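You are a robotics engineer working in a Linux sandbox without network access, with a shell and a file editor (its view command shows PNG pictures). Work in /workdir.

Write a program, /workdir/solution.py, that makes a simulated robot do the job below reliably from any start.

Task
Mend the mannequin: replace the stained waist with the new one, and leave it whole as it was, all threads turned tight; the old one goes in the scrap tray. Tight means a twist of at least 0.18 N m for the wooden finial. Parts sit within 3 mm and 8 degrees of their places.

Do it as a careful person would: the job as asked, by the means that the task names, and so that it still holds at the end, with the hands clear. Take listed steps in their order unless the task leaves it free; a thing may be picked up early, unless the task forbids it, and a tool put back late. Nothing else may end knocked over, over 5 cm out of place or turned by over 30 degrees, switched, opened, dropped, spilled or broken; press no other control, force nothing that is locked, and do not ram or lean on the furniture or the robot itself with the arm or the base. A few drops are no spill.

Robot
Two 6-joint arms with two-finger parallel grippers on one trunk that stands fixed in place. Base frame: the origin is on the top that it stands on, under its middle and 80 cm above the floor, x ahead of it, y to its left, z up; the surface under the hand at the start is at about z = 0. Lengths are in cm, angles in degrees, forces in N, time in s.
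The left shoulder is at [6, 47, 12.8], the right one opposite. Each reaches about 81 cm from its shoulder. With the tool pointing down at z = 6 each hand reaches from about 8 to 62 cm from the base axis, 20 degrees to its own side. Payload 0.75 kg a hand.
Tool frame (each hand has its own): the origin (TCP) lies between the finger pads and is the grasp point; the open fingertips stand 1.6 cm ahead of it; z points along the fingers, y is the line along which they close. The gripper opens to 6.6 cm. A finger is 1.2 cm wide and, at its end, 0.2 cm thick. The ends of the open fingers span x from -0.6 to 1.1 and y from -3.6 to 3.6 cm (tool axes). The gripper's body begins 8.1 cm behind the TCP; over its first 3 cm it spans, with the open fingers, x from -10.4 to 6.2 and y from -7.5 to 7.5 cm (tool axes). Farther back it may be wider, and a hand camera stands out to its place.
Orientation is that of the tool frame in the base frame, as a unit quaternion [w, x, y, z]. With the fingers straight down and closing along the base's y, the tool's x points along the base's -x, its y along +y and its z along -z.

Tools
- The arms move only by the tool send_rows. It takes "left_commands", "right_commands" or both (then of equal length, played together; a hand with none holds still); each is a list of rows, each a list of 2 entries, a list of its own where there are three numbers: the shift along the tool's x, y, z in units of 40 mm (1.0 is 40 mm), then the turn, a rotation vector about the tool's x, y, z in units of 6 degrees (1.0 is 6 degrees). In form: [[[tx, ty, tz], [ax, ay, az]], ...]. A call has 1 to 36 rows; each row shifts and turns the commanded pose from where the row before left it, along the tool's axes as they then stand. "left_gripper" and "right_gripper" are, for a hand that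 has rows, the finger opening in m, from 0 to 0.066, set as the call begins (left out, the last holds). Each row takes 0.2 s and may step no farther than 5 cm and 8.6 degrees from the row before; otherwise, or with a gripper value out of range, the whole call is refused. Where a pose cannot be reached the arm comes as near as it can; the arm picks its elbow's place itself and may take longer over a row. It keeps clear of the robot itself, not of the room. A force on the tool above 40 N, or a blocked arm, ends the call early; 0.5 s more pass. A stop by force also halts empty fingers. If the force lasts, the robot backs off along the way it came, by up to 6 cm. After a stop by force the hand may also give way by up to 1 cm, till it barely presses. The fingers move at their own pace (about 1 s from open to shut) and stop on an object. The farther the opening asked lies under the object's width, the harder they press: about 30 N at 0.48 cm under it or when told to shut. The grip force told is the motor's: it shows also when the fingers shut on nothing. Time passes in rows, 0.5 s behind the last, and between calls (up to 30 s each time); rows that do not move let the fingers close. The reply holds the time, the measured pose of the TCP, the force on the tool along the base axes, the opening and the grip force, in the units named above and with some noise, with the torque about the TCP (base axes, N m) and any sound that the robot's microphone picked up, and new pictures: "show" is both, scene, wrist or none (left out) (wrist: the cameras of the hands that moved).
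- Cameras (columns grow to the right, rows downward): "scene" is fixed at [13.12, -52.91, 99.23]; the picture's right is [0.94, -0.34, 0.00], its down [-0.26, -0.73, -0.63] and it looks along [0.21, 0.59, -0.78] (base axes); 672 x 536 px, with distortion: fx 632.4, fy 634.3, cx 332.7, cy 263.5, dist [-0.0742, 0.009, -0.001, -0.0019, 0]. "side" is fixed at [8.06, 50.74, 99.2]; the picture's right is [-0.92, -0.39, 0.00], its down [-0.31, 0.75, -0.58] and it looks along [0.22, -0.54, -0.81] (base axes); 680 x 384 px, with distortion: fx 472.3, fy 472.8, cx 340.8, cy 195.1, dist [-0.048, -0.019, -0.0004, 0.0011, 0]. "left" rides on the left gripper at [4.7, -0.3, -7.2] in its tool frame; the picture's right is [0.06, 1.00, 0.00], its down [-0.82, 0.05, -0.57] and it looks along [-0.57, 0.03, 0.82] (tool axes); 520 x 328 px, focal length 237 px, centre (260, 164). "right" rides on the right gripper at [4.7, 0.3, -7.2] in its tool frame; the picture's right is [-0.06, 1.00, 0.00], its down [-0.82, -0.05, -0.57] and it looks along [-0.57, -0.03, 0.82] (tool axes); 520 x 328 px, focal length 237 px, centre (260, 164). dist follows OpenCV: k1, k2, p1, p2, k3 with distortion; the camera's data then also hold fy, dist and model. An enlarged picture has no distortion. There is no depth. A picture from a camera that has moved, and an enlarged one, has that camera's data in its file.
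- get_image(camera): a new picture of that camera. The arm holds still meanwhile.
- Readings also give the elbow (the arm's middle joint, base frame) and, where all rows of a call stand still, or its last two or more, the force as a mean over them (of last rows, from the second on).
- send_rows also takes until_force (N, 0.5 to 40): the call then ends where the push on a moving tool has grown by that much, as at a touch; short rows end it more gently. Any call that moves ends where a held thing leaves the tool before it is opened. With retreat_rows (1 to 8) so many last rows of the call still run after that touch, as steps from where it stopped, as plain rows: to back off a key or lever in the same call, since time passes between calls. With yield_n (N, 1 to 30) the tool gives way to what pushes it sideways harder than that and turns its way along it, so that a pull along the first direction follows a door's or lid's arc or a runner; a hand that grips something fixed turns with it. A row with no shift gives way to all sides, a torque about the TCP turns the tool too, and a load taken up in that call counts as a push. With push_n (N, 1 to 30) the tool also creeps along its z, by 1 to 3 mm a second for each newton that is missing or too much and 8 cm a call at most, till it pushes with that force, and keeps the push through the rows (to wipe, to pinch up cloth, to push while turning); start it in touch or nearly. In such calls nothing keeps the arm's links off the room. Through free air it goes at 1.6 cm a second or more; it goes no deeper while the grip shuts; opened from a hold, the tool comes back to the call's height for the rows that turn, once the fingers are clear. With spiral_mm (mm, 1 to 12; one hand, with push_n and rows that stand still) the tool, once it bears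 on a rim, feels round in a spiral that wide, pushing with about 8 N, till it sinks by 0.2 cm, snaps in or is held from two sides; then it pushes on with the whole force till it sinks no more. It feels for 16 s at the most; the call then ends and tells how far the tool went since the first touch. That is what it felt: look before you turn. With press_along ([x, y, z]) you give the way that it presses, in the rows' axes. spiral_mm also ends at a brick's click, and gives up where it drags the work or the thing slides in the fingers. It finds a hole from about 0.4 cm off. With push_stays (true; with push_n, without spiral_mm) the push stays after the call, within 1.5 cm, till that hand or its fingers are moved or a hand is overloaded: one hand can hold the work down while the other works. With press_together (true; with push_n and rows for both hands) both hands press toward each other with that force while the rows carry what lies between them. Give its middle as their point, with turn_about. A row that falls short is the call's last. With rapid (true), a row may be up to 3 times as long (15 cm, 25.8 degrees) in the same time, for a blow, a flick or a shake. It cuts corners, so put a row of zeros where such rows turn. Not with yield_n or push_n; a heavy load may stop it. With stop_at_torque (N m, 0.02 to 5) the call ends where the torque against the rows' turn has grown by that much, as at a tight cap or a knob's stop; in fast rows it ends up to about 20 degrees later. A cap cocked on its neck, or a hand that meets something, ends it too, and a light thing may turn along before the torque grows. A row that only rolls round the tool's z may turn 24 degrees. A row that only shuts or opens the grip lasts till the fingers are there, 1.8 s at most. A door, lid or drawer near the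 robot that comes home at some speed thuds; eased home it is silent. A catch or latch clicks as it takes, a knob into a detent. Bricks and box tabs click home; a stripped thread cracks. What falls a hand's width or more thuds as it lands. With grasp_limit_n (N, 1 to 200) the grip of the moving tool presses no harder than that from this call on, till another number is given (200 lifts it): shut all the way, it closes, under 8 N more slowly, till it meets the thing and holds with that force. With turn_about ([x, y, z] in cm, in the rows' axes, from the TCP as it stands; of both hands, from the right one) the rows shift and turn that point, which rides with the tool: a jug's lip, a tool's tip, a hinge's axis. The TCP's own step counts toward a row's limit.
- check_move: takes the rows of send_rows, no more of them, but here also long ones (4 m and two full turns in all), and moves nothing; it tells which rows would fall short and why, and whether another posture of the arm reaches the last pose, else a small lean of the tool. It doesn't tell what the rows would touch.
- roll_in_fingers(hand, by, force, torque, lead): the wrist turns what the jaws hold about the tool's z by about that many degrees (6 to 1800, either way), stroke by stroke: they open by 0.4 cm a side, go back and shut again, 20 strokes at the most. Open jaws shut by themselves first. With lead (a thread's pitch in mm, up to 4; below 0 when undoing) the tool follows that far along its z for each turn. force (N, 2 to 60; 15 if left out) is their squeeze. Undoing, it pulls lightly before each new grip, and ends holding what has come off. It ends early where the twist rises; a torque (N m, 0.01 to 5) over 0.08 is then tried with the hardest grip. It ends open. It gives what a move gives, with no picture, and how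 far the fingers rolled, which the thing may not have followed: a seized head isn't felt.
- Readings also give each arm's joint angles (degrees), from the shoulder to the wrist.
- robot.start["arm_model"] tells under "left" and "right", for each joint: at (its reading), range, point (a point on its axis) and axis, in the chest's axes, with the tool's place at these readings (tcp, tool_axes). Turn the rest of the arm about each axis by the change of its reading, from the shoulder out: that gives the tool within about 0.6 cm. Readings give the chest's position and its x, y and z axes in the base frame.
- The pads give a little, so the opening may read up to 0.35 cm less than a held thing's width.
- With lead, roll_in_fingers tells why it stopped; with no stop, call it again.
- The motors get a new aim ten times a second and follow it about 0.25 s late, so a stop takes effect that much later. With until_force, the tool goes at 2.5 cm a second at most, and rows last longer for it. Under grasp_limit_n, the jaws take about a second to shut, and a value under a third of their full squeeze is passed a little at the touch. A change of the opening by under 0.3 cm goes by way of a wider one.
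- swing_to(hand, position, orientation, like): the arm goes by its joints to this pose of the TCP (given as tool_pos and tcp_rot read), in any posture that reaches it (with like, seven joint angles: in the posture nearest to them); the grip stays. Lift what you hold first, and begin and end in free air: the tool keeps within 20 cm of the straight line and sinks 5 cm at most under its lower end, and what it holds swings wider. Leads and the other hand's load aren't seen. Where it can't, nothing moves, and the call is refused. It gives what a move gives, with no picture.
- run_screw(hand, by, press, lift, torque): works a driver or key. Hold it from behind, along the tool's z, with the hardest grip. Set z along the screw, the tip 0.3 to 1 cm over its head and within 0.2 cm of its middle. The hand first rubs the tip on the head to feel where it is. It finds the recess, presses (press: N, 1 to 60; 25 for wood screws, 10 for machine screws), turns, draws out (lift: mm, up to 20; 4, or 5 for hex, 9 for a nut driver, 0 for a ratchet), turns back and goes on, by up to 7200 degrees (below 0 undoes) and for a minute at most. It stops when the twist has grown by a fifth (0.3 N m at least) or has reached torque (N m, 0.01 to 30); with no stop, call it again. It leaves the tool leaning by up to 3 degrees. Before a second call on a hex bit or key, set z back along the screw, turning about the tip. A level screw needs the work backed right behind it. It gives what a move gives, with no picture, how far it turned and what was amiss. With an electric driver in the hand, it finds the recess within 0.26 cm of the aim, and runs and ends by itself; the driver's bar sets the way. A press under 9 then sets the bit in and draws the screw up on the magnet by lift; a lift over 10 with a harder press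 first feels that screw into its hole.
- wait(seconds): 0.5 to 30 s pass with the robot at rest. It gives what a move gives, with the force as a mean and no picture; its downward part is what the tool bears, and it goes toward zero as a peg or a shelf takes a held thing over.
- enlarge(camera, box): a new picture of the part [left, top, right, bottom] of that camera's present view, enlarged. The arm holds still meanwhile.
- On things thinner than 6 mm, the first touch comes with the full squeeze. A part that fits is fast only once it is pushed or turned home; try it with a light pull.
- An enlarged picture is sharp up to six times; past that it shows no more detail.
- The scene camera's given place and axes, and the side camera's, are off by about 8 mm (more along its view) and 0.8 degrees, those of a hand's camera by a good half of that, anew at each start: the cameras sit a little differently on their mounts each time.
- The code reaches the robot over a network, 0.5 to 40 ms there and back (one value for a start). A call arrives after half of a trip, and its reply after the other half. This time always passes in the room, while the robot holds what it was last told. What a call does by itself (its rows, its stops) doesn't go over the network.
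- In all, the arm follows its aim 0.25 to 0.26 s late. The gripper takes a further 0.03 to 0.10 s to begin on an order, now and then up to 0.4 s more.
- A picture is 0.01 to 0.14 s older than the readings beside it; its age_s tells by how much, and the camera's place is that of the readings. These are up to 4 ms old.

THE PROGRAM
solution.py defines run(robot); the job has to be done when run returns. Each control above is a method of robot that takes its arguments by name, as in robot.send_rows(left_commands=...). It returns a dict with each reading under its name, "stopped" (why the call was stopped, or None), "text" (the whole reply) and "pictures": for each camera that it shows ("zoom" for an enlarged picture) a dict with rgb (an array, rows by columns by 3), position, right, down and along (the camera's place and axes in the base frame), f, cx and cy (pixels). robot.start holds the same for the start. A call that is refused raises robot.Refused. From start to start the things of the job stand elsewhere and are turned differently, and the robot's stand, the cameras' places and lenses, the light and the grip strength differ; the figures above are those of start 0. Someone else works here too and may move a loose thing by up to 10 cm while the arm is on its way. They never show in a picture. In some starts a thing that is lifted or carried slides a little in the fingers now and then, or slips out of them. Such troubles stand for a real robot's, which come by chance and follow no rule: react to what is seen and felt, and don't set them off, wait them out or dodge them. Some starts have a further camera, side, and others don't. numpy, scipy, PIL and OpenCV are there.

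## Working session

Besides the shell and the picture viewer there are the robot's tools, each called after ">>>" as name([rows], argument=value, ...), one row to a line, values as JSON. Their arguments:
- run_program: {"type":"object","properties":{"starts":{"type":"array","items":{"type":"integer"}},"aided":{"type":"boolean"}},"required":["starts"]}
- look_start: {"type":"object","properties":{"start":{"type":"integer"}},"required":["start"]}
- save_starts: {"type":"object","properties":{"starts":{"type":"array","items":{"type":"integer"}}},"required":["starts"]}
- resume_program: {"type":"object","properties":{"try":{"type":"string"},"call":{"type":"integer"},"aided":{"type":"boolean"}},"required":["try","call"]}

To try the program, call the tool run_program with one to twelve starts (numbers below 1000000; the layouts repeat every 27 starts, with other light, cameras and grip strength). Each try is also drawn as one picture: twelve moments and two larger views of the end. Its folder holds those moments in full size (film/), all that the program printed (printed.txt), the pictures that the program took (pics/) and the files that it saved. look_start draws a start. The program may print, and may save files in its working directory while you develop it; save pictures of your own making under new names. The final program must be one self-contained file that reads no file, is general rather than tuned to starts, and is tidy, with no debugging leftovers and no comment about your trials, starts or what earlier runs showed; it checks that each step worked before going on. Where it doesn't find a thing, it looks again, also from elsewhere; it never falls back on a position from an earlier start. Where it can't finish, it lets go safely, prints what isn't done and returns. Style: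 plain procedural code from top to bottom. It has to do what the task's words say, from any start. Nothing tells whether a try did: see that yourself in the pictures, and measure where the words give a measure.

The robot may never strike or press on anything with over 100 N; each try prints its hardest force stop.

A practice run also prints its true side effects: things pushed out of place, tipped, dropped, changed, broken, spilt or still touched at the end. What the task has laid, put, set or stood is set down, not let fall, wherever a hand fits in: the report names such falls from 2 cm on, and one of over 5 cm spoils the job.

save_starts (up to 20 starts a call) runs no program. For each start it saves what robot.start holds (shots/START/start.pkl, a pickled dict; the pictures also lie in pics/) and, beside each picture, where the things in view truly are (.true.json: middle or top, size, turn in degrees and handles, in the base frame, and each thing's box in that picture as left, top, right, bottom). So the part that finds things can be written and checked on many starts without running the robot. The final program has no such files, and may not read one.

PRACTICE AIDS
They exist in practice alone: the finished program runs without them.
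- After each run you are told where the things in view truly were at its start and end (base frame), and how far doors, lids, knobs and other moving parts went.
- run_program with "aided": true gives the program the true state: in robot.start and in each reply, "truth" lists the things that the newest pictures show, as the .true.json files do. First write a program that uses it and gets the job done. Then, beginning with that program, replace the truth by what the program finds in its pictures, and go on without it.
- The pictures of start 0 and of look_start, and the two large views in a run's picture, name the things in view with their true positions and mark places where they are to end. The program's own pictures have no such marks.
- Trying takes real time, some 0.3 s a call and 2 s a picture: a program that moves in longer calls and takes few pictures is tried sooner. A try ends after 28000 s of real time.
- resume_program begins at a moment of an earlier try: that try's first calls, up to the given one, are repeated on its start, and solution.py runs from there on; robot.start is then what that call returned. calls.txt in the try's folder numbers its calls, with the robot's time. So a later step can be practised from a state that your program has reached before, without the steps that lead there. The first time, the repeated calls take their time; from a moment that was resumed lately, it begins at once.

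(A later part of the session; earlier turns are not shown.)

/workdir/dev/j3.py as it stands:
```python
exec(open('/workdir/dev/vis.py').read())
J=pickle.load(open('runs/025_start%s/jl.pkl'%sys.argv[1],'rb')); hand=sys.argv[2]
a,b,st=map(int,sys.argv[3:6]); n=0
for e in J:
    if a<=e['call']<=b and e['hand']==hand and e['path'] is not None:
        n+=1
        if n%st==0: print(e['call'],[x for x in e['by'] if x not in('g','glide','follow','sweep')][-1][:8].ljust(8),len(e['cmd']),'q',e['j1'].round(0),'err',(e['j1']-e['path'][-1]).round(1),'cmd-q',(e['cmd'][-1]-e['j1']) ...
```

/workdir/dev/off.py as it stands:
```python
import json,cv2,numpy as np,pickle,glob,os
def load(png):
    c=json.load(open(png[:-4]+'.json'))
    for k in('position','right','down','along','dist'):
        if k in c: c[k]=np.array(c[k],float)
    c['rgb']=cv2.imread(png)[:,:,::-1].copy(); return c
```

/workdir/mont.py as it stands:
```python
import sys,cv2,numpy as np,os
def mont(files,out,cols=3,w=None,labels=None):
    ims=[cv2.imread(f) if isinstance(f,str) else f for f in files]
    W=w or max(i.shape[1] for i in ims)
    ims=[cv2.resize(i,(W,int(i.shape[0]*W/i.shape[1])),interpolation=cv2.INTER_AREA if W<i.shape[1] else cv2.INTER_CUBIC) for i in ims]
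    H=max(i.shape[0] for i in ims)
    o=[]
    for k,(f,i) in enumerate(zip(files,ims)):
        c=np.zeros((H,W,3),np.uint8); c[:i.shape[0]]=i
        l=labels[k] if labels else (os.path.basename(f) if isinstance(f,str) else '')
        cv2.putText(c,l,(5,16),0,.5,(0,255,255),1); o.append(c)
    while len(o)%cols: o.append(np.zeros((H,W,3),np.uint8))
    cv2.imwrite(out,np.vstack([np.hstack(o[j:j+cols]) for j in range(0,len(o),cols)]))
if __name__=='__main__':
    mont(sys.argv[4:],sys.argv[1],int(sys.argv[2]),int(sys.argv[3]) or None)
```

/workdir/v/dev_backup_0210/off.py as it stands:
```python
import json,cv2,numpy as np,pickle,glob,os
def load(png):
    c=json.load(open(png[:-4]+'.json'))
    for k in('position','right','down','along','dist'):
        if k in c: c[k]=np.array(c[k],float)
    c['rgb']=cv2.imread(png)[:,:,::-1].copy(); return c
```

```bash
cd /workdir; cat dev/p0_head.py dev/p3_kin.py dev/p5_plan.py
```

```text
import cv2
import numpy as np
from scipy.sparse.csgraph import dijkstra
from scipy.spatial.transform import Rotation

UP = np.array([0.0, 0.0, 1.0])


class Setback(Exception):
    """A step did not go as it should."""


# ---------------------------------------------------------------- poses (4 x 4, cm and degrees)

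def turn(vector):
    return Rotation.from_rotvec(np.radians(np.array(vector, float))).as_matrix()


def turn_of(matrix):
    return np.degrees(Rotation.from_matrix(matrix).as_rotvec())


def pose(place=(0, 0, 0), axes=np.eye(3)):
    result = np.eye(4)
    result[:3, :3], result[:3, 3] = axes, place
    return result


def upright(x, y, z, yaw):
    return pose([x, y, z], turn([0, 0, yaw]))


def shifted(frame, shift):
    return pose(frame[:3, 3] + shift, frame[:3, :3])


def inverse(frame):
    return pose(-frame[:3, :3].T @ frame[:3, 3], frame[:3, :3].T)


def carry(frame, points):
    return np.asarray(points, float) @ frame[:3, :3].T + frame[:3, 3]


def unit(vector):
    return vector / (np.linalg.norm(vector, axis=-1, keepdims=True) + 1e-12)


def wrap(angle):
    return (angle + 180) % 360 - 180


def heading(vector):
    return np.degrees(np.arctan2(vector[1], vector[0]))


def yaw_of(frame):
    return heading(frame[:3, 0])


def tilt_of(frame):
    return np.degrees(np.arccos(np.clip(frame[2, 2], -1, 1)))


def levelled(frame, pivot):
    """The frame set upright about one of its points."""
    axes = turn([0, 0, yaw_of(frame)])
    return pose(carry(frame, pivot) - axes @ pivot, axes)


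def offset(frame, other):
    """The shift and the turn that take the other pose to this one."""
    return np.r_[frame[:3, 3] - other[:3, 3], turn_of(frame[:3, :3] @ other[:3, :3].T)]


def gap(one, other):
    """The distance and the angle between two poses."""
    return np.linalg.norm(offset(one, other).reshape(2, 3), axis=1)


def between(start, end, step, angle=6):
    """Evenly spaced poses on the straight way from one pose to another, the first left out."""
    count = int(np.ceil(max(1, *gap(start, end) / [step, angle])))
    whole = offset(end, start)
    return [stepped(start, share * whole, start[:3, 3]) for share in np.arange(1, count + 1) / count]


def stepped(frame, step, pivot):
    """The frame turned by step[3:] about the pivot and shifted by step[:3]."""
    axes = turn(step[3:])
    return pose(pivot + step[:3] - axes @ pivot, axes) @ frame


# ---------------------------------------------------------------- the arms' geometry

SIDE = {"left": 1, "right": -1}
UPPER_ARM, FOREARM, HAND = np.array([5.955, 30.0]), 30.0, 20.0
STRETCH = 60.2  # the farthest that the wrist goes from the shoulder
PAD = np.array([0.47, 0, 0.96])
JOINT_LOW = np.array([-170, -100, 20, -168, 10, -168])
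JOINT_HIGH = np.array([170, 67, 155, 168, 122, 168])


def shoulder_of(hand):
    return np.array([6.0, 47.0 * SIDE[hand], 12.8])


def arm_chain(hand, joints):
    """The elbow, the wrist and the tool's pose at these joint angles."""
    base = turn([0, 0, joints[0]])
    elbow = shoulder_of(hand) + base @ turn([0, joints[1], 0]) @ [UPPER_ARM[0], 0, UPPER_ARM[1]]
    forearm = base @ turn([0, joints[1] + joints[2], 0])
    wrist = elbow + FOREARM * forearm[:, 2]
    axes = forearm @ turn([0, 0, joints[3]]) @ turn([0, joints[4], 0]) @ turn([0, 0, joints[5]])
    return elbow, wrist, pose(wrist + HAND * axes[:, 2], axes)


def joints_for(hand, tool):
    """The joint angles for a tool pose, with the elbow up and the wrist not flipped, or None."""
    reach = tool[:3, 3] - HAND * tool[:3, 2] - shoulder_of(hand)
    out, span, upper = np.hypot(*reach[:2]), np.linalg.norm(reach), np.linalg.norm(UPPER_ARM)
    cosine = (span ** 2 - upper ** 2 - FOREARM ** 2) / (2 * upper * FOREARM)
    if abs(cosine) >= 1:
        return None
    bend, crank = np.arccos(cosine), np.arctan2(*UPPER_ARM)
    slope = np.arctan2(out, reach[2]) - np.arctan2(FOREARM * np.sin(bend), upper + FOREARM * cosine)
    first = [heading(reach), np.degrees(slope - crank), np.degrees(bend + crank)]
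    wrist = (turn([0, 0, first[0]]) @ turn([0, first[1] + first[2], 0])).T @ tool[:3, :3]
    return np.array(first + [heading(wrist[:, 2]), np.degrees(np.arccos(np.clip(wrist[2, 2], -1, 1))),
                             heading([-wrist[2, 0], wrist[2, 1]])])


def tool_pose(place, bearing, lean):
    """The tool with its pads at the place, leaning from straight down toward the bearing, its camera below."""
    return pose(place, turn([0, 0, bearing]) @ turn([0, 180 - lean, 0])) @ pose(-PAD)


def backed(tool, distance):
    return tool @ pose([0, 0, -distance])


# ---------------------------------------------------------------- where things are, and room for the arms

THINGS = {}  # the poses of what stands on the table
STACK = {}  # the heights of the parts on the stand's post
TABLE_GRID = (85, 50)
TABLE = np.array([(7.0 + column, row - 42.0, 0.0) for row, column in np.ndindex(TABLE_GRID)])
PARKING = np.all((np.abs(TABLE - [34, 0, 0]) <= [16, 32, 0]) & (TABLE % 2 == 0), 1)
TRUNK = {"blocks": [(0, 0, 50, 4.5, 4.5, 50), (0, 0, 6, 6, 6, 6), (6, 47, 8, 11, 11, 8), (6, -47, 8, 11, 11, 8)]}
FRONT_LIMIT = 57
HAND_BALLS = np.array([(0.5, 3.6, 0.7, 0.8), (0.5, -3.6, 0.7, 0.8), (0.3, 4.4, -2, 1.5), (0.3, -4.4, -2, 1.5),
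                       (0, 5, -5.5, 2), (0, -5, -5.5, 2), (4.9, 0, -7.6, 1.5), (3, 0, -10.5, 2.5),
                       (0, 5.3, -9.8, 2.3), (0, -5.3, -9.8, 2.3), (0, 0, -10.5, 3), (-5, 0, -10.3, 2.3),
                       (-8.5, 0, -10.2, 2.1), (0, 0, -15, 3.5)])
GRIP_HEIGHT = {"finial": 1.1, "neck": 1.25, "shoulder": 1.25, "bust": 2.9, "stained waist": 2.4, "new waist": 2.4}
ROUND = ("finial", "neck")
HOVER = 8
FLIP = upright(0, 0, 0, 180)


def frame_of(name):
    return THINGS[name] if name in THINGS else shifted(THINGS["stand"], STACK[name] * UP)


def forget(name):
    THINGS.pop(name, None)
    STACK.pop(name, None)


def body_of(name, without=None):
    """A thing as shapes with their poses in it; the stand counts with the parts on it."""
    if name != "stand":
        return [(SHAPES[name], np.eye(4))]
    top = max(height + SHAPES[part]["size"][2] for part, height in STACK.items())
    return [(shape, np.eye(4)) for shape in post_above(top) + [SHAPES["base"]]] + [
        (SHAPES[part], pose(height * UP)) for part, height in STACK.items() if part != without]


def solids(without=None):
    """The shapes of all known things but one, with their poses."""
    return [(shape, frame @ place) for name, frame in THINGS.items() if name != without
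            for shape, place in body_of(name, without)]


def obstacles(without=None):
    blocks = [(inverse(frame @ pose(block[:3])), block[3:])
              for shape, frame in solids(without) + [(TRUNK, np.eye(4))] for block in shape["blocks"]]
    return tuple(map(np.array, zip(*blocks)))


def distances(points, blocks):
    """How far each point lies from the nearest block."""
    frames, halves = blocks
    local = np.abs(np.einsum("bij,pj->pbi", frames[:, :3, :3], points) + frames[:, :3, 3])
    radius = halves[:, :2].min(1)
    aside = np.linalg.norm(np.maximum(local[..., :2] - halves[:, :2] + radius[:, None], 0), axis=-1) - radius
    above = local[..., 2] - halves[:, 2]
    return np.where((aside > 0) & (above > 0), np.hypot(aside, above), np.maximum(aside, above)).min(1)


def arm_balls(hand, joints, held=None):
    """The middles and radii of balls that enclose the hand, the forearm and what is held."""
    error = ARMS[hand]["error"]
    elbow, wrist, tool = arm_chain(hand, joints + error[:6])
    balls = [np.c_[carry(tool, HAND_BALLS[:, :3]), HAND_BALLS[:, 3]],
             np.c_[np.linspace(wrist, elbow, 7), np.full(7, 4)]]
    if held:
        length, depth, height = SHAPES[held[0]]["size"]
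        middles = [(x * (length - depth), 0, max(height / 2, depth - 0.5)) for x in (-1, 0, 1)]
        balls.append(np.c_[carry(tool @ held[1], middles), np.full(3, depth + 0.3)])
    balls = np.concatenate(balls)
    return balls[:, :3] + error[6:], balls[:, 3]


def room(hand, joints, blocks, held=None):
    """The least distance of the arm, and of what it holds, from the things and the table."""
    points, radii = arm_balls(hand, joints, held)
    return min((distances(points, blocks) - radii).min(), (points[:, 2] - radii)[2:].min(),
               (FRONT_LIMIT + 0.3 * points[:, 2] - points[:, 0] - radii).min())


def leeway(joints):
    """How many degrees the joints have left to their limits."""
    return -1 if joints is None else np.minimum(joints - JOINT_LOW, JOINT_HIGH - joints).min()


def ease(hand, tools, blocks, held=None):
    """How comfortably (up to 30) the arm takes all these tool poses; 0 if it cannot."""
    postures = []
    for tool in tools:
        postures.append(posture_for(hand, tool))
        if leeway(postures[-1]) <= 0 or any(np.abs(postures[-1] - other).max() < 10 for other in ARMS[hand]["barred"]):
            return 0
    least = min(room(hand, joints, blocks, held) for joints in postures)
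    return 0 if least < 0.3 else min(20, *map(leeway, postures)) * min(1.5, 0.5 + least / 2)


def best_pose(hands, tools):
    """The hand and the pose that it takes most comfortably; the earlier poses are preferred."""
    blocks = obstacles()
    choices = [(min(15, ease(hand, [tool], blocks, ARMS[hand]["held"])), hand, tool)
               for tool in tools for hand in hands]
    best = max(choices, key=lambda choice: choice[0])
    if best[0] == 0:
        raise Setback("no pose to look from is within reach")
    return best[1:]


def strides(start, end):
    """How many rows it takes from one posture to another."""
    return np.max(np.abs(end - start) / [4, 4, 5, 7, 7, 7], -1)


def joint_path(start, end):
    return list(np.linspace(start, end, int(strides(start, end)) + 2)[1:])


def postures_above(hand, tool):
    """Postures with the tool raised to several heights, drawn toward the shoulder where it has to be."""
    inward = unit((shoulder_of(hand) - tool[:3, 3]) * [1, 1, 0])
    found = []
    for height, least in ((20, 0), (30, 0), (40, 0), (tool[2, 3] + 4, 8), (36, 12)):
        higher = (posture_for(hand, shifted(tool, (height - tool[2, 3]) * UP + pull * inward))
                  for pull in range(least, 25, 4))
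        if height > tool[2, 3]:
            found += [joints for joints in higher if leeway(joints) > 0][:1]
    return found


def is_clear(hand, start, end, blocks):
    """Whether the arm keeps its distance on the way between two postures; near a tight end less will do."""
    held, path = ARMS[hand]["held"], joint_path(start, end)
    first, last = (room(hand, joints, blocks, held) - 0.4 for joints in (start, end))
    return all(room(hand, joints, blocks, held) > min(2.5, first + 0.2 * done, last + 0.2 * (len(path) - done))
               for done, joints in enumerate(path, 1))


def travel(robot, hand, goal):
    """Takes the arm by its joints to a pose, on the shortest way that keeps clear of the things."""
    arm, side, blocks, end = ARMS[hand], SIDE[hand], obstacles(), posture_for(hand, goal)
    if end is None:
        raise Setback("a pose is out of reach")
    stops = postures_above(hand, tool_of(hand)) + postures_above(hand, goal)
    stops += [joints_for(hand, tool_pose([x, y * side, z], bearing * side, 30))
              for x in (16, 26, 38) for y in (14, 30) for z in (24, 38) for bearing in (-35, -90)]
    stops = [joints for joints in stops if leeway(joints) > 0 and room(hand, joints, blocks, arm["held"]) > 2]
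    stops = np.array([arm["joints"], end] + stops)
    lengths = strides(stops[:, None], stops[None]) + 2
    while True:
        following = dijkstra(lengths, indices=1, return_predecessors=True)[1]
        if following[0] < 0:
            arm["barred"].append(end)
            raise Setback("there is no free way for the " + hand + " arm")
        legs = [(0, following[0])]
        while legs[-1][1] != 1:
            legs.append((legs[-1][1], following[legs[-1][1]]))
        blocked = [(i, j) for i, j in legs if not is_clear(hand, stops[i], stops[j], blocks)]
        if not blocked:
            break
        for i, j in blocked:
            lengths[i, j] = lengths[j, i] = np.inf
    expect_free(follow(robot, hand, [joints for i, j in legs for joints in joint_path(stops[i], stops[j])]))


def rest(robot, hand):
    """Takes the arm aside, where it hides nothing."""
    goal = tool_pose([47, 57 * SIDE[hand], 14], 14 * SIDE[hand], 0)
    if gap(tool_of(hand), goal)[0] > 4:
        travel(robot, hand, goal)


def make_room_for(robot, hand):
    for other in SIDE:
        if other != hand:
            rest(robot, other)


# ---------------------------------------------------------------- choosing grips and places

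def grip_point(name):
    rings, height = SHAPES[name]["rings"], GRIP_HEIGHT[name]
    return np.array([0, np.interp(height, rings[:, 0], rings[:, 3]), height])


def grips_for(name):
    """The ways to hold a part: the hand, how well the way is liked and the tool's pose in the part's frame.

    Sections are held across their depth; the round parts can be held from any side."""
    leans = {20: 0.9, 45: 0.3, 60: 0.25} if name == "finial" else {45: 1, 58: 0.93, 32: 0.93, 12: 0.83}
    bearings = range(0, 360, 45 if name in ROUND else 180)
    return [(hand, liking * (0.3 if name == "neck" and bearing % 180 else 1),
             tool_pose(grip_point(name), bearing, lean))
            for lean, liking in leans.items() for hand in SIDE for bearing in bearings]


def over_post(frame):
    return np.linalg.norm(frame[:2, 3] - THINGS["stand"][:2, 3]) < 2


def raised(frame):
    """Where a part is clear of the post, or of its neighbours on the table."""
    height = POST_TOP + 2.5 if over_post(frame) else 7.5 + 2.5 * (1 - frame[2, 2])
    return shifted(frame, (height - frame[2, 3]) * UP)


def tipped(name, angle):
    """A part's pose on the table when it is tipped by this angle about its length."""
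    frame = pose(axes=turn([angle, 0, 0]))
    return shifted(frame, -carry(frame, SHAPES[name]["size"][2] / 2 * UP) * [1, 1, 0]
                   - carry(frame, skin(SHAPES[name]))[:, 2].min() * UP)


def has_fallen(frame):
    return tilt_of(frame) > 25


def usable(grips, frame, blocks):
    """The grips by which a part can be taken from, or set at, this pose, each with its ease; the best first."""
    rated = []
    for way in grips:
        hand, liking, grip = way
        tool = frame @ grip
        tools = [tool, backed(tool, HOVER / 2), backed(tool, HOVER), between(tool, raised(frame) @ grip, 6)[0],
                 raised(frame) @ grip]
        line = np.linspace(shoulder_of(hand), frame[:3, 3], 20) - THINGS["stand"][:3, 3]
        passing = 1 if over_post(frame) else min(1, np.linalg.norm(line[:-2, :2], axis=1).min() / 15) ** 2
        rated.append((ease(hand, tools, blocks) * passing * liking, way))
    return sorted((entry for entry in rated if entry[0] > 0), key=lambda entry: -entry[0])


def parking_places(name, near, bare):
    """Places on the bare table with room round them for the part and the fingers, the best first."""
    length = SHAPES[name]["size"][0]
    chosen = PARKING & (bare > length + 1.5)
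    places = TABLE[chosen]
    around = distances(places + UP, obstacles(name)) - length
    cost = 0.15 * np.linalg.norm(places - near, axis=1) - np.minimum(around, 8) - 2 * np.minimum(bare[chosen], 6.5)
    return places[around > 1.5][np.argsort(cost[around > 1.5])]


def plan_parking(name, takes, gives, near, bare, resting=np.eye(4)):
    """A place on the table that a part can be set at by one of the takes, and taken from by one of the gives."""
    blocks, best = obstacles(name), (0, None, None)
    for place in parking_places(name, near, bare)[:100]:
        for yaw in range(0, 360, 30):
            frame = upright(*place, yaw) @ resting
            leg = usable(takes, frame, blocks)
            onward = usable(gives, frame, blocks) if leg and gives else leg
            if onward and min(leg[0][0], onward[0][0]) > best[0]:
                best = min(leg[0][0], onward[0][0]), leg[0][1], frame
        if best[0] and best[0] > 16 * best[1][1]:
            break
    return best


def plan_leg(name, goals, bare):
    """The grip and the end pose for a part: one of the goals, or else a place on the table on the way."""
    blocks, grips = obstacles(name), grips_for(name)
    takes = usable(grips, frame_of(name), blocks)
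    direct = [(min(taking, giving), way, goal) for taking, way in takes for goal in goals
              for giving, _ in usable([way], goal, blocks)]
    best = max(direct, key=lambda choice: choice[0], default=(0,))
    gives = {id(way): (rating, way) for goal in goals[:3] for rating, way in usable(grips, goal, blocks)}
    gives = sorted(gives.values(), key=lambda entry: -entry[0])
    for share in (0.6, 0.1):
        if takes and best[0] <= 6:
            firsts, seconds = ([way for rating, way in rated if rating > share * rated[0][0]]
                               for rated in (takes, gives))
            rating, way, place = plan_parking(name, firsts[:4], seconds, frame_of(name)[:3, 3], bare)
            for taking, taken in takes:
                if taken is way and min(rating, taking) > best[0]:
                    best = min(rating, taking), way, place
    if best[0] == 0:
        raise Setback("there is no way to move the " + name)
    return best[1:]


def righting_grips(name, tilt, yaw):
    """For a part tipped about its axis at that yaw: grips to turn it, the tilt to leave it at, and grips to shift it.

    A lying section is rolled about its length till it settles the rest of the way by itself.
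    All else swings by a quarter turn about the line between the pads."""
    if name in ROUND or tilt == 180:
        turning = [tool_pose(grip_point(name), yaw - 90, tilt - lean) for lean in (45, 35, 55)]
        shifting = [tool_pose(grip_point(name), yaw - 90 + aside, tilt - lean)
                    for lean in (0, 25, -25) for aside in ((0, 25, -25) if name in ROUND else (0,))]
        left_at = tilt - 90
    else:
        _, depth, height = SHAPES[name]["size"]
        top = upright(0, 0, 0, yaw) @ pose([0, depth - 1.5, height / 2], turn([-90, 0, 0]))
        turning, shifting = ([top @ tool_pose([0, 0, 0], 0, lean) for lean in leans] for leans in ((0,), (25, -25)))
        left_at = 45 if name == "shoulder" else 34
    turning, shifting = ([(hand, 1, grip @ roll) for grip in grips for roll in (np.eye(4), FLIP) for hand in SIDE]
                         for grips in (turning, shifting))
    return turning, left_at, shifting


def plan_righting(name, bare):
    """The grip and the end pose that turn a fallen part toward upright, or lay it where that can be done."""
    frame, blocks = THINGS[name], obstacles(name)
    if tilt_of(frame) > 145:
        tilt, yaws = 180, range(90, 360, 90 if name in ROUND else 180)
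    else:
        tilt, up = 90, heading(frame[2, :3]) - 90
        yaws = [up if name in ROUND else 180 * round(up / 180)]
    choices = [(yaw, *righting_grips(name, tilt, yaw)) for yaw in yaws]
    plans = [(yaw, turning, left_at, []) for yaw, turning, left_at, _ in choices]
    plans += [(yaw, shifting, tilt_of(frame), turning) for yaw, turning, _, shifting in choices]
    for least in (3, 0):
        for yaw, grips, left_at, gives in plans:
            takes = [way for rating, way in usable(grips, frame, blocks) if rating > least][:4]
            resting = tipped(name, left_at) @ upright(0, 0, 0, -yaw)
            rating, way, goal = plan_parking(name, takes, gives, frame[:3, 3], bare, resting)
            if rating > least:
                return way, goal
    raise Setback("there is no way to stand up the " + name)
```

```bash
cd /workdir; python3 dev/j3.py 136 right 345 392 1; grep -n "^\[3[4-9][0-9] " runs/025_start136/log.txt | cut -c1-200 | tail -60
```

```text
345 lift     5 q [  41.   37.   93.   82.   43. -113.] err [-0.   0.7 -0.1 -0.6 -0.1  0.8] cmd-q [ 0.2 -1.9 -0.1  1.2  0.4 -0.8] 
346 lift     9 q [  41.   33.   92.   77.   44. -107.] err [-0.   0.   0.  -0.1  0.2 -0.1] cmd-q [ 0.2 -1.7 -0.3  1.1  0.3 -0.4] 
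347 lift     8 q [  41.   29.   90.   72.   45. -100.] err [ 0.   0.2 -0.3 -0.3  0.3  0.4] cmd-q [ 0.2 -2.   0.   1.3  0.1 -0.9] 
349 travel   17 q [ 40. -21. 114.  57.  81. -87.] err [ 0.5 -0.9  0.1  0.5  0.1 -0.9] cmd-q [-0.1 -1.   0.4  1.1  0.1 -0.2] 
351 travel   12 q [ 35.  12.  78.  57.  87. -86.] err [-0.  -0.   0.2  0.3 -0.1 -0.2] cmd-q [-0.2 -0.  -0.4  0.7  0.2  0.1] 
353 travel   7 q [ 48.  -1.  93.  56.  74. -80.] err [ 0.1 -0.   0.2  0.1 -0.3  0.2] cmd-q [-0.  -1.2  0.1  0.6  0.  -0.2] 
355 lower    5 q [ 48.  -1.  94.  56.  73. -82.] err [ 0.1  0.2 -0.5 -0.5 -0.   0.3] cmd-q [-0.1 -0.2  0.6  1.4 -0.1 -0.8] 
356 lower    4 q [ 48.  -1.  96.  56.  73. -83.] err [ 0.1  0.1 -0.1 -0.1  0.1  0. ] cmd-q [-0.3 -1.2  0.6  1.4 -0.2 -0.7] 
357 lower    4 q [ 48.  -1.  97.  57.  72. -84.] err [-0.1 -0.   0.2  0.3 -0.1 -0.2] cmd-q [-0.2 -0.8  0.4  1.  -0.1 -0.4] 
358 lower    4 q [ 48.  -1.  97.  57.  72. -85.] err [-0.1 -0.   0.1  0.1 -0.1 -0.1] cmd-q [ 0.1 -0.4  0.3  0.9  0.1 -0.3] 
359 lower    4 q [ 48.  -1.  98.  57.  72. -85.] err [ 0.  -0.1  0.2  0.  -0.1 -0.1] cmd-q [ 0.  -0.2  0.1  0.9  0.2 -0.2] 
360 lower    4 q [ 48.  -1.  98.  57.  72. -85.] err [ 0.1 -0.  -0.1 -0.1  0.2  0.1] cmd-q [-0.2 -0.1  0.3  1.1 -0.  -0.4] 
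361 lower    4 q [ 48.  -1.  99.  57.  71. -86.] err [ 0.1 -0.1  0.1 -0.2 -0.2  0.1] cmd-q [-0.4 -0.3  0.2  1.3  0.1 -0.5] 
362 lower    4 q [ 48.  -0.  99.  58.  71. -87.] err [ 0.   0.  -0.1  0.2  0.3  0.1] cmd-q [-0.3 -0.1  0.4  1.1 -0.2 -0.6] 
363 lower    4 q [ 48.  -0. 100.  58.  71. -88.] err [-0.1  0.2 -0.4  0.2  0.4  0.2] cmd-q [-0.2 -0.2  0.7  0.8 -0.6 -0.7] 
364 lower    4 q [ 48.  -0. 101.  58.  70. -89.] err [ 0.1 -0.1  0.  -0.1 -0.2  0.2] cmd-q [-0.2 -0.7  0.6  1.  -0.2 -0.8] 
365 lower    4 q [ 48.   0. 102.  59.  69. -90.] err [ 0.  -0.   0.3  0.  -0.2 -0.3] cmd-q [-0.3 -0.1  0.3  1.  -0.  -0.5] 
366 lower    5 q [ 48.   1. 103.  59.  69. -91.] err [ 0.  -0.  -0.1 -0.2  0.2  0.1] cmd-q [-0.3 -0.1  0.5  1.2 -0.4 -0.6] 
367 lower    5 q [ 48.   1. 105.  60.  68. -93.] err [ 0.  -0.1 -0.  -0.2  0.1  0.1] cmd-q [-0.3 -0.   0.5  1.3 -0.4 -0.7] 
368 lower    5 q [ 48.   1. 106.  61.  67. -95.] err [ 0.2 -0.2  0.1 -0.2 -0.3  0.2] cmd-q [-0.5  0.2  0.4  1.4 -0.1 -0.8] 
369 lower    5 q [ 48.   2. 107.  62.  66. -98.] err [ 0.1 -0.1  0.4  0.5 -0.3 -0.5] cmd-q [-0.6  0.2  0.1  0.9  0.  -0.2] 
370 lower    5 q [ 48.   3. 108.  63.  65. -99.] err [ 0.1  0.1 -0.   0.1  0.3 -0.1] cmd-q [-0.6  0.1  0.2  0.9 -0.3 -0.3] 
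371 lower    5 q [  48.    4.  109.   63.   65. -100.] err [ 0.2 -0.1 -0.2 -0.4  0.2  0.5] cmd-q [-0.8  0.2  0.4  1.4 -0.4 -0.8] 
372 lower    5 q [  48.    5.  111.   65.   64. -103.] err [ 0.   0.1  0.1  0.2  0.1 -0.3] cmd-q [-0.9  0.1  0.2  1.1 -0.5 -0.3] 
373 lower    5 q [  48.    5.  111.   66.   63. -105.] err [ 0.1 -0.1 -0.1  0.1  0.2 -0.1] cmd-q [-0.8  0.2  0.3  1.  -0.7 -0.3] 
374 lower    5 q [  48.    6.  112.   66.   62. -107.] err [ 0.2  0.  -0.2 -0.3  0.3  0. ] cmd-q [-1.   0.2  0.4  1.4 -0.8 -0.4] 
375 lower    5 q [  48.    7.  114.   67.   61. -109.] err [ 0.3 -0.1  0.1 -0.1 -0.4 -0. ] cmd-q [-1.3  0.3  0.3  1.4 -0.4 -0.4] 
376 lower    5 q [  48.    8.  114.   69.   61. -111.] err [ 0.2 -0.1  0.2  0.2 -0.1 -0.1] cmd-q [-1.4  0.4  0.1  1.2 -0.4 -0.3] 
377 lower    4 q [  48.    8.  115.   69.   61. -111.] err [ 0.1 -0.2  0.1  0.1  0.1  0. ] cmd-q [-1.5  0.5 -0.2  1.  -0.3 -0.3] 
378 lower    4 q [  48.    9.  115.   69.   61. -112.] err [ 0.1  0.1  0.2  0.1  0.1 -0.3] cmd-q [-1.6  0.4 -0.2  0.9 -0.5 -0. ] 
379 lower    4 q [  48.   10.  115.   69.   61. -113.] err [ 0.1  0.4 -0.  -0.1  0.3 -0.1] cmd-q [-1.6  0.1 -0.2  1.1 -0.8  0.1] 
380 lower    4 q [  48.   10.  115.   69.   61. -113.] err [ 0.2  0.1 -0.3 -0.5  0.3  0.5] cmd-q [-1.8 -0.7  0.3  1.6 -1.1 -0.5] 
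381 lower    4 q [  48.   10.  115.   70.   60. -114.] err [ 0.1 -0.2  0.1  0.4  0.2 -0.3] cmd-q [-1.9  0.4  0.1  1.1 -1.2 -0.1] 
382 lower    4 q [  48.   10.  116.   71.   60. -114.] err [ 0.1 -0.6 -0.   0.2  0.3  0.2] cmd-q [-1.9  0.9 -0.1  0.9 -1.4 -0.3] 
385 draw_bac 5 q [  42.   10.  114.   68.   65. -114.] err [-2.4  2.5 -1.6 -0.2  1.8 -0.8] cmd-q [ 0.6 -3.4  1.7  1.1 -2.5  0.9] 
387 draw_bac 7 q [  35.    2.  114.   63.   72. -109.] err [-2.2 -0.7 -2.   0.1  0.4  1.9] cmd-q [ 2.  -1.9  3.3  0.9 -2.3 -1.2] 
389 travel   19 q [-11.  19.  80.  -0.  83.   0.] err [ 1.2  2.2 -3.1  2.   0.6 -1.1] cmd-q [ 0.2 -3.1  5.2 -1.1 -2.8  0.5] 
301:[340 t675]       glide approach z6.8 [-0.11 -0.08  0.01] 0.4 F [-6.  -4.1  1.7] g 6.55
302:[341 t677]       glide approach z4.9 [ 0.16 -0.09 -0.09] 0.4 F [-6.  -4.7  2.8] g 6.55
303:[342 t677]    #68 look_at right new waist 0.69 [ 0.02 -0.01  0.04] [ 0.1 -0.3 -0.4] 0.3s new waist [40.1, 0.1, 2.0] y-90.0 t0
304:[343 t679]       glide settle z3.1 [-0.03 -0.01 -0.09] 0.1 F [-4.7 -5.1  3.1] g 6.55
305:[344 t681] grasp right new waist -> 4.65
306:[345 t682]       glide lift z4.0 [-0.09 -0.14 -0.78] 1.2 F [ 0.6  1.3 -6.3] g 4.65
307:[346 t684]       glide lift z7.4 [-0.07 -0.03 -0.05] 0.3 F [ 1.4  1.9 -6. ] g 4.65
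308:[347 t687]       glide lift z10.7 [-0.02  0.07 -0.04] 0.3 F [ 1.1  1.7 -6.5] g 4.65
309:[348 t687]    #69 look_in_hand right new waist 0.81 [-0.02  0.   -0.09] [ 0.1  0.5 -0.3] 0.2s new waist [40.0, 0.2, 9.6] y-90.0 t0
310:[350 t691]    #70 look_at_stand right stand 0.60 [-0.    0.09 -0.05] [ 0.   0.  -0.5] 0.3s stand [20.9, -5.7, 13.0] y-63.0 t0
311:[352 t694]    #71 look_at_stand right stand 0.61 [ 0.1  -0.05 -0.06] [-0.1 -0.3 -0. ] 0.3s stand [20.9, -5.7, 13.0] y-63.0 t0
312:[354 t696]    #72 look_in_hand right new waist 0.84 [ 0.02 -0.01 -0.  ] [ 0.2  0.1 -0.1] 0.2s new waist [21.0, -5.7, 30.4] y-63.0 t0
313:[355 t698]       glide lower z30.5 [0.1  0.08 0.05] 0.4 F [ 0.9 -0.5  2.9] g 4.65
314:[356 t699]       glide lower z29.9 [-0.04  0.02 -0.02] 0.2 F [4.5 5.8 1.7] g 4.65
315:[357 t701]       glide lower z29.5 [ 0.05 -0.03 -0.02] 0.2 F [2.5 3.3 1.7] g 4.65
316:[358 t702]       glide lower z29.2 [ 0.07 -0.03 -0.03] 0.2 F [1.2 0.4 1.1] g 4.65
317:[359 t703]       glide lower z28.9 [-0.07 -0.04 -0.04] 0.0 F [-1.5 -1.5  0. ] g 4.65
318:[360 t705]       glide lower z28.7 [-0.08 -0.    0.06] 0.2 F [ 0.1 -0.6  1.8] g 4.65
319:[360 t705] lower right -> (np.float64(14.76), False)
320:[360 t705] thread_on right -> 14.763631036128142
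321:[361 t706]       glide lower z28.2 [-0.01 -0.02 -0.05] 0.2 F [2.5 2.8 2.4] g 4.65
322:[362 t707]       glide lower z27.7 [-0.08  0.02  0.1 ] 0.3 F [ 0.8 -0.3  2.8] g 4.65
323:[363 t709]       glide lower z27.2 [0.03 0.06 0.15] 0.4 F [-0.6 -1.1  3.2] g 4.65
324:[364 t710]       glide lower z26.7 [-0.    0.03  0.05] 0.2 F [3.1 2.2 1.9] g 4.65
325:[365 t711]       glide lower z26.2 [-0.03 -0.03 -0.15] 0.1 F [0.9 0.  2.7] g 4.65
326:[366 t713]       glide lower z25.2 [-0.04 -0.03  0.05] 0.2 F [0.4 0.2 3.4] g 4.65
327:[367 t714]       glide lower z24.2 [-0.04 -0.03  0.  ] 0.2 F [-0.1  0.2  2.6] g 4.65
328:[368 t716]       glide lower z23.2 [-0.09  0.02  0.05] 0.2 F [-0.4 -1.2  3.3] g 4.65
329:[369 t717]       glide lower z22.2 [-0.1   0.03 -0.01] 0.4 F [-1.9 -1.5  4.2] g 4.65
330:[370 t719]       glide lower z21.2 [-0.13  0.02 -0.  ] 0.4 F [-2.  -0.7  3.1] g 4.65
331:[371 t720]       glide lower z20.2 [-0.13  0.02  0.06] 0.4 F [-2.2 -2.8  3.8] g 4.65
332:[372 t722]       glide lower z19.2 [-0.11 -0.   -0.06] 0.3 F [-1.8 -1.4  4.1] g 4.65
333:[373 t723]       glide lower z18.2 [-0.14  0.03  0.15] 0.4 F [-4.  -4.4  6.8] g 4.65
334:[374 t725]       glide lower z17.2 [-0.16  0.01  0.01] 0.5 F [-5.1 -4.8  6.4] g 4.65
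335:[375 t726]       glide lower z16.2 [-0.15  0.05 -0.04] 0.3 F [-5.9 -5.9  6.9] g 4.65
336:[376 t728]       glide lower z15.2 [-0.18  0.03  0.04] 0.1 F [-3.8 -5.2  6.1] g 4.65
337:[376 t728] lower right -> (np.float64(1.3), False)
338:[377 t729]       glide lower z15.0 [-0.15  0.02  0.1 ] 0.2 F [-8.3 -2.4  4.5] g 4.65
339:[378 t731]       glide lower z14.7 [-0.16 -0.02 -0.1 ] 0.3 F [-6.1 -1.3  4.2] g 4.65
340:[379 t732]       glide lower z14.4 [-0.16  0.01 -0.23] 0.6 F [-10.3  -5.1   4.5] g 4.65
341:[380 t733]       glide lower z14.1 [-0.16  0.02  0.02] 0.6 F [-5.2 -3.2  0. ] g 4.65
342:[381 t734]       glide lower z13.8 [-0.16  0.03  0.21] 0.4 F [-6.8 -6.3  8.9] g 4.65
343:[382 t736]       glide lower z13.5 [-0.16  0.05  0.48] 0.5 F [ -9.  -12.4  16. ] g 4.65
344:[383 t737] lower right -> (np.float64(-0.01), True)
345:[384 t739]    STOPPED None ["right hand out of reach, approached as far as the arm can: row 1 (row 1: the arm can't take that pose from this posture; short by 0.0 cm and 3.0 degrees)"]
346:[385 t740]       glide draw_back z15.2 [ 1.69 -0.37 -0.72] 1.1 F [-5.4  0.2 -5.8] g 6.36
347:[386 t742]    STOPPED None ["right hand out of reach, approached as far as the arm can: row 1 (row 1: the arm can't take that pose from this posture; short by 0.0 cm and 3.0 degrees)"]
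348:[387 t744]       glide draw_back z18.1 [ 1.81 -0.32  1.58] 3.1 F [ 4.4  3.3 -2.1] g 6.58
349:[388 t744]    #73 look_at_stand right stand 0.72 [-0.09 -0.04 -0.11] [-0.2 -0.3  0.7] 0.4s stand [20.9, -5.7, 13.0] y-63.0 t0
350:[388 t744]    #74 measure_height right new waist 0.65 [0.01 0.01 0.09] [0.3 0.2 2.5] 0.2s new waist [20.9, -5.8, 12.8] y-59.0 t0
351:[388 t744] measure_height right new waist -> (np.float64(0.08), 'new waist [20.9, -5.8, 12.8] y-59.0 t0 | stand [20.9, -5.7, 13.0] y-63.0 t0')
352:[393 t751]    #75 sits_backward scene new waist 0.58 [-0.07 -0.08  0.15] [ 0.  -0.2  1. ] 0.8s new waist [20.9, -5.8, 12.8] y-59.0 t0
353:[393 t751] faced_by_tape new waist -> -62
354:[395 t751]    #76 sits_backward side new waist 0.66 [ 0.05  0.02 -0.  ] [-0.2 -0.1  0.7] 0.4s new waist [20.9, -5.8, 12.8] y-59.0 t0
355:[395 t751] faced_by_tape new waist -> None
356:[395 t751] STEP put_on bust
357:[397 t751] plan_leg bust -> ('left', 45, array([20.81, -5.77, 14.8 ]), -63)
358:[399 t759]    #77 look_at left bust 0.69 [-0.01  0.08  0.03] [ 0.8 -0.1  0.2] 0.3s bust [18.6, 25.9, 2.5] y30.0 t0
```

```bash
cd /workdir; grep -H "out of reach" runs/0{19,2?}_start*/log.txt | sed 's/right hand out of reach, approached as far as the arm can//; s/left hand out of reach, approached as far as the arm can//' | cut -c1-230 | head -60; grep -c "" /dev/null; grep -H "out of reach" runs/0{19,2?}_start*/log.txt | wc -l
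```

```text
runs/023_start131/log.txt:[137 t331] SETBACK the arm was stopped: out of reach ['take_off', 'unscrew', 'take_up', 'glide', 'glide', 'expect_free']
runs/023_start132/log.txt:[146 t366] SETBACK the arm was stopped: out of reach ['take_off', 'unscrew', 'take_up', 'glide', 'glide', 'expect_free']
runs/023_start134/log.txt:[171 t418] SETBACK a pose is out of reach ['take_stock', 'find', 'travel']
runs/023_start134/log.txt:[201 t485] SETBACK a pose is out of reach ['take_stock', 'find', 'travel']
runs/023_start134/log.txt:[231 t553] SETBACK a pose is out of reach ['take_stock', 'find', 'travel']
runs/023_start134/log.txt:[261 t620] SETBACK a pose is out of reach ['take_stock', 'find', 'travel']
runs/023_start134/log.txt:[291 t686] SETBACK a pose is out of reach ['take_stock', 'find', 'travel']
runs/024_start140/log.txt:[591 t995] SETBACK the arm was stopped: out of reach ['put_on', 'move', 'put_on_post', 'release', 'draw_back', 'glide', 'glide', 'expect_free']
runs/024_start140/log.txt:[715 t1360] SETBACK the arm was stopped: out of reach ['free_hands', 'draw_back', 'glide', 'glide', 'expect_free']
runs/024_start140/log.txt:[717 t1364] SETBACK the arm was stopped: out of reach ['free_hands', 'draw_back', 'glide', 'glide', 'expect_free']
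runs/024_start140/log.txt:[719 t1369] SETBACK the arm was stopped: out of reach ['free_hands', 'draw_back', 'glide', 'glide', 'expect_free']
runs/024_start140/log.txt:[721 t1373] SETBACK the arm was stopped: out of reach ['free_hands', 'draw_back', 'glide', 'glide', 'expect_free']
runs/024_start140/log.txt:[723 t1377] SETBACK the arm was stopped: out of reach ['let_go', 'free_hands', 'draw_back', 'glide', 'glide', 'expect_free']
runs/024_start140/log.txt:[725 t1381] SETBACK the arm was stopped: out of reach ['let_go', 'free_hands', 'draw_back', 'glide', 'glide', 'expect_free']
runs/024_start140/log.txt:[727 t1386] SETBACK the arm was stopped: out of reach ['let_go', 'free_hands', 'draw_back', 'glide', 'glide', 'expect_free']
runs/024_start140/log.txt:[729 t1390] SETBACK the arm was stopped: out of reach ['let_go', 'free_hands', 'draw_back', 'glide', 'glide', 'expect_free']
runs/025_start136/log.txt:[384 t739]    STOPPED None [": row 1 (row 1: the arm can't take that pose from this posture; short by 0.0 cm and 3.0 degrees)"]
runs/025_start136/log.txt:[386 t742]    STOPPED None [": row 1 (row 1: the arm can't take that pose from this posture; short by 0.0 cm and 3.0 degrees)"]
0
18
```

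```bash
cd /workdir; cat > dev/j4.py <<'EOF'
exec(open('/workdir/dev/vis.py').read())
import glob
for run in sys.argv[1:]:
  J=pickle.load(open('runs/%s/jl.pkl'%run,'rb'))
  for hand in ('left','right'):
    print(run,hand)
    for e in J:
        if e['hand']==hand and (e['stopped'] or 'travel' in e['by']):
            d=(e['cmd'][-1]-e['j1']) if e['cmd'][-1] is not None else np.zeros(6)
            print('  ',e['call'],[x for x in e['by'] if x not in('g','glide','follow','sweep')][-1][:8].ljust(8),len(e['cmd']),'q',e['j1'].round(0),'cmd-q',d.round(1),(e['stopped'] or '')[:30])
EOF
python3 dev/j4.py 025_start142 | awk 'NR<140'
```

```text
025_start142 left
   2 travel   10 q [-27. -26.  92.   0. 112.  -2.] cmd-q [ 0.1 -0.2  0.2 -0.2  0.3  0.2] 
   7 travel   14 q [14. 15. 86. -0. 79.  0.] cmd-q [ 0.2  0.1 -0.6  0.3 -0.1 -0.2] 
   15 travel   27 q [-80.   4.  79.  17.  87. -54.] cmd-q [-0.  -1.6 -0.5 -0.3 -0.1 -0. ] 
   17 travel   19 q [-42.   4.  89. -27.  69.  57.] cmd-q [ 0.2 -0.1  0.4 -0.7 -0.3  0.5] 
   19 travel   17 q [14. 14. 85. -0. 82. -3.] cmd-q [ 0.1 -0.2  0.6  0.4 -0.8 -0.3] 
   31 travel   22 q [-60.  27.  30.   1. 105.  -2.] cmd-q [ 0.2 -1.1  1.  -0.6 -0.9  0.2] 
   148 travel   22 q [14. 14. 86. -0. 81. -3.] cmd-q [-0.  -1.5  0.6  0.2 -0.3 -0.3] 
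   151 travel   21 q [-39.  42.  52. -14.  75.  51.] cmd-q [-0.1 -0.3  1.  -0.7 -0.7  0.5] 
   170 travel   21 q [14. 14. 85. -0. 81. -3.] cmd-q [ 0.2 -1.7  1.2  0.3 -0.7 -0.3] 
   238 travel   18 q [-45.   2.  96. -37.  56.  58.] cmd-q [-0.2 -1.4  0.7 -1.2 -0.6  0.7] 
   251 travel   27 q [ -93.    4.  119.   47.   70. -118.] cmd-q [-0.1  0.2 -0.1 -0.1 -0.4 -0.4] 
   270 travel   33 q [13. 14. 86. -0. 81. -4.] cmd-q [ 0.4 -0.2  0.   0.1 -0.3  0.5] 
   275 travel   18 q [-39.   3. 114. -69.  45.  94.] cmd-q [-0.3 -1.   0.4 -1.4 -0.1  0.8] 
   290 travel   30 q [ -61.   -0.  135.   83.   50. -126.] cmd-q [-0.1 -0.   0.5  0.  -0.6 -0.7] 
   309 travel   31 q [14. 14. 87.  0. 81. -4.] cmd-q [ 0.4 -0.  -0.2 -0.1 -0.3  0.4] 
   376 travel   33 q [-103.    9.  118.   47.   74. -128.] cmd-q [-0.3 -0.4  0.2 -0.4 -0.4  0.1] 
   388 travel   30 q [-35.  12.  70. -40.  72.  58.] cmd-q [ 0.1 -0.1 -0.4 -1.2 -0.2  0.8] 
   390 travel   10 q [-53. -12.  99. -32.  57.  45.] cmd-q [ 0.  -1.1  0.5 -1.  -0.6  0.2] 
   392 travel   9 q [-50.   9.  73. -33.  63.  45.] cmd-q [ 0.3  0.  -0.8 -0.8  0.2 -0.1] 
   423 travel   18 q [14. 14. 87. -1. 81. -3.] cmd-q [ 0.1  0.  -0.1  0.4 -0.2 -0.1] 
   530 travel   22 q [-39.  34.  68. -12.  63.  37.] cmd-q [-0.  -0.2 -0.3 -0.9 -0.4  0.7] 
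   541 travel   12 q [-48.   9.  67.  -4.  84.  10.] cmd-q [ 0.2 -1.1  0.1 -0.7 -0.3  0.1] 
   543 travel   9 q [-72.  10.  66.   5.  85. -14.] cmd-q [ 0.  -0.2 -0.4 -0.6 -0.1 -0.1] 
   545 travel   9 q [-60.  28.  36.   1.  97.  -2.] cmd-q [ 0.6 -0.6  0.2 -1.1 -0.6  0.5] 
   561 travel   22 q [14. 13. 88. -0. 80. -3.] cmd-q [ 0.1 -1.1  0.4  0.  -0.5 -0.1] 
   564 travel   22 q [-60.  26.  30.   1. 105.  -2.] cmd-q [ 0.  -0.4  0.  -0.6 -0.3 -0. ] 
   674 stroke   19 q [-65.  28.  45.  14.  94. -44.] cmd-q [ 11.5   4.8  -9.  -32.1   8.5  98.6] stopped in row 3 (left hand): 
   682 stroke   17 q [-61.  23.  52.   3.  86. -10.] cmd-q [  4.1   1.7  -2.1 -10.7   2.6  30.9] stopped in row 6 (left hand): 
   687 stroke   17 q [-61.  23.  53.   3.  85. -11.] cmd-q [  4.2   1.8  -2.5 -10.9   3.   32.7] stopped in row 5 (left hand): 
   694 travel   22 q [15. 14. 88. -2. 80. -1.] cmd-q [-0.7 -0.2 -1.9  1.1  0.7 -0.3] 
025_start142 right
   5 travel   10 q [ 27. -25.  92.  -0. 112.   2.] cmd-q [ 0.  -0.5  0.2  0.4  0.2  0. ] 
   8 travel   14 q [-14.  15.  86.   0.  80.   0.] cmd-q [-0.3  0.2 -0.2  0.  -0.7  0. ] 
   20 travel   18 q [ 43.   7.  74.  15.  88. -52.] cmd-q [-0.  -1.4 -0.1  0.9 -0.3 -0.5] 
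   22 travel   19 q [ 77.   6.  89. -22.  68.  53.] cmd-q [-0.2 -1.2 -0.2  0.4 -0.4 -0.3] 
   24 travel   26 q [-15.  17.  82.   5.  83.  -4.] cmd-q [-0.2  0.1  0.5 -0.1 -0.4 -0. ] 
   173 travel   18 q [ 45.   5.  81.  37.  65. -55.] cmd-q [-0.3 -1.2 -0.5  1.   0.  -0.3] 
   184 travel   15 q [ 30.  35.  74.  52.  56. -86.] cmd-q [-0.1 -0.2  0.2  1.1 -0.4 -0.5] 
   203 travel   17 q [-15.  16.  83.   5.  83.  -5.] cmd-q [-0.1 -1.2 -0.3 -0.1  0.1  0.4] 
   206 travel   18 q [ 45.   5.  87.  38.  61. -58.] cmd-q [-0.2 -1.2 -0.   1.3 -0.3 -0.8] 
   217 travel   15 q [ 16.  17. 104.  59.  37. -87.] cmd-q [ 0.   0.1  0.4  0.8 -0.6 -0.3] 
   235 travel   20 q [-15.  17.  83.   5.  83.  -5.] cmd-q [ 0.   0.  -0.3 -0.6 -0.1  0.5] 
   317 travel   23 q [  34.   42.   74.   43.  109. -140.] cmd-q [ 0.2  0.1 -0.6  0.8  0.4 -0.5] 
   329 travel   14 q [ 51. -12. 106.  51.  48. -64.] cmd-q [-0.1 -0.9  0.2  1.3 -0.4 -0.3] 
   331 travel   10 q [ 32.  13.  76.  56.  65. -73.] cmd-q [-0.3  0.1 -0.5  1.6  0.1 -0.9] 
   333 travel   7 q [ 47.   9.  79.  50.  54. -61.] cmd-q [-0.  -1.7  0.5  1.1 -0.5 -0.5] 
   367 travel   17 q [-15.  17.  82.   6.  84.  -4.] cmd-q [-0.1 -0.2  0.  -0.2 -0.3  0.1] 
   432 travel   17 q [  11.   12.  116.   67.   38. -100.] cmd-q [ 0.1 -1.2  0.6  1.1 -0.1 -1. ] 
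   443 travel   14 q [ 54.  -7.  96.  33.  57. -48.] cmd-q [-0.1 -0.3 -0.4  1.2 -0.4 -0.6] 
   445 travel   12 q [ 35.  17.  66.  41.  73. -61.] cmd-q [-0.1 -0.2 -0.4  1.1 -0.3 -0.6] 
   447 travel   7 q [ 50.  14.  67.  33.  66. -48.] cmd-q [-0.1 -1.5  0.   0.9 -0.3 -0. ] 
   473 travel   18 q [-15.  17.  82.   5.  83.  -5.] cmd-q [ 0.  -0.2  0.3 -0.3 -0.1  0.3] 
   482 travel   17 q [ 25.  32.  84.  55.  56. -95.] cmd-q [ 0.2  0.   0.1  0.9 -0.1 -0.5] 
   493 travel   16 q [ 55.  -7.  96.  33.  58. -47.] cmd-q [-0.4 -1.2  0.3  1.4 -0.3 -0.5] 
   495 travel   10 q [ 35.  17.  65.  40.  74. -60.] cmd-q [-0.3 -0.2 -0.3  1.4 -0.2 -0.7] 
   497 travel   7 q [ 50.  15.  66.  33.  66. -47.] cmd-q [-0.2 -1.7  0.2  0.9 -0.3 -0. ] 
   521 travel   18 q [-15.  17.  82.   5.  83.  -4.] cmd-q [-0.2 -0.2  0.4 -0.2 -0.3  0.2] 
```

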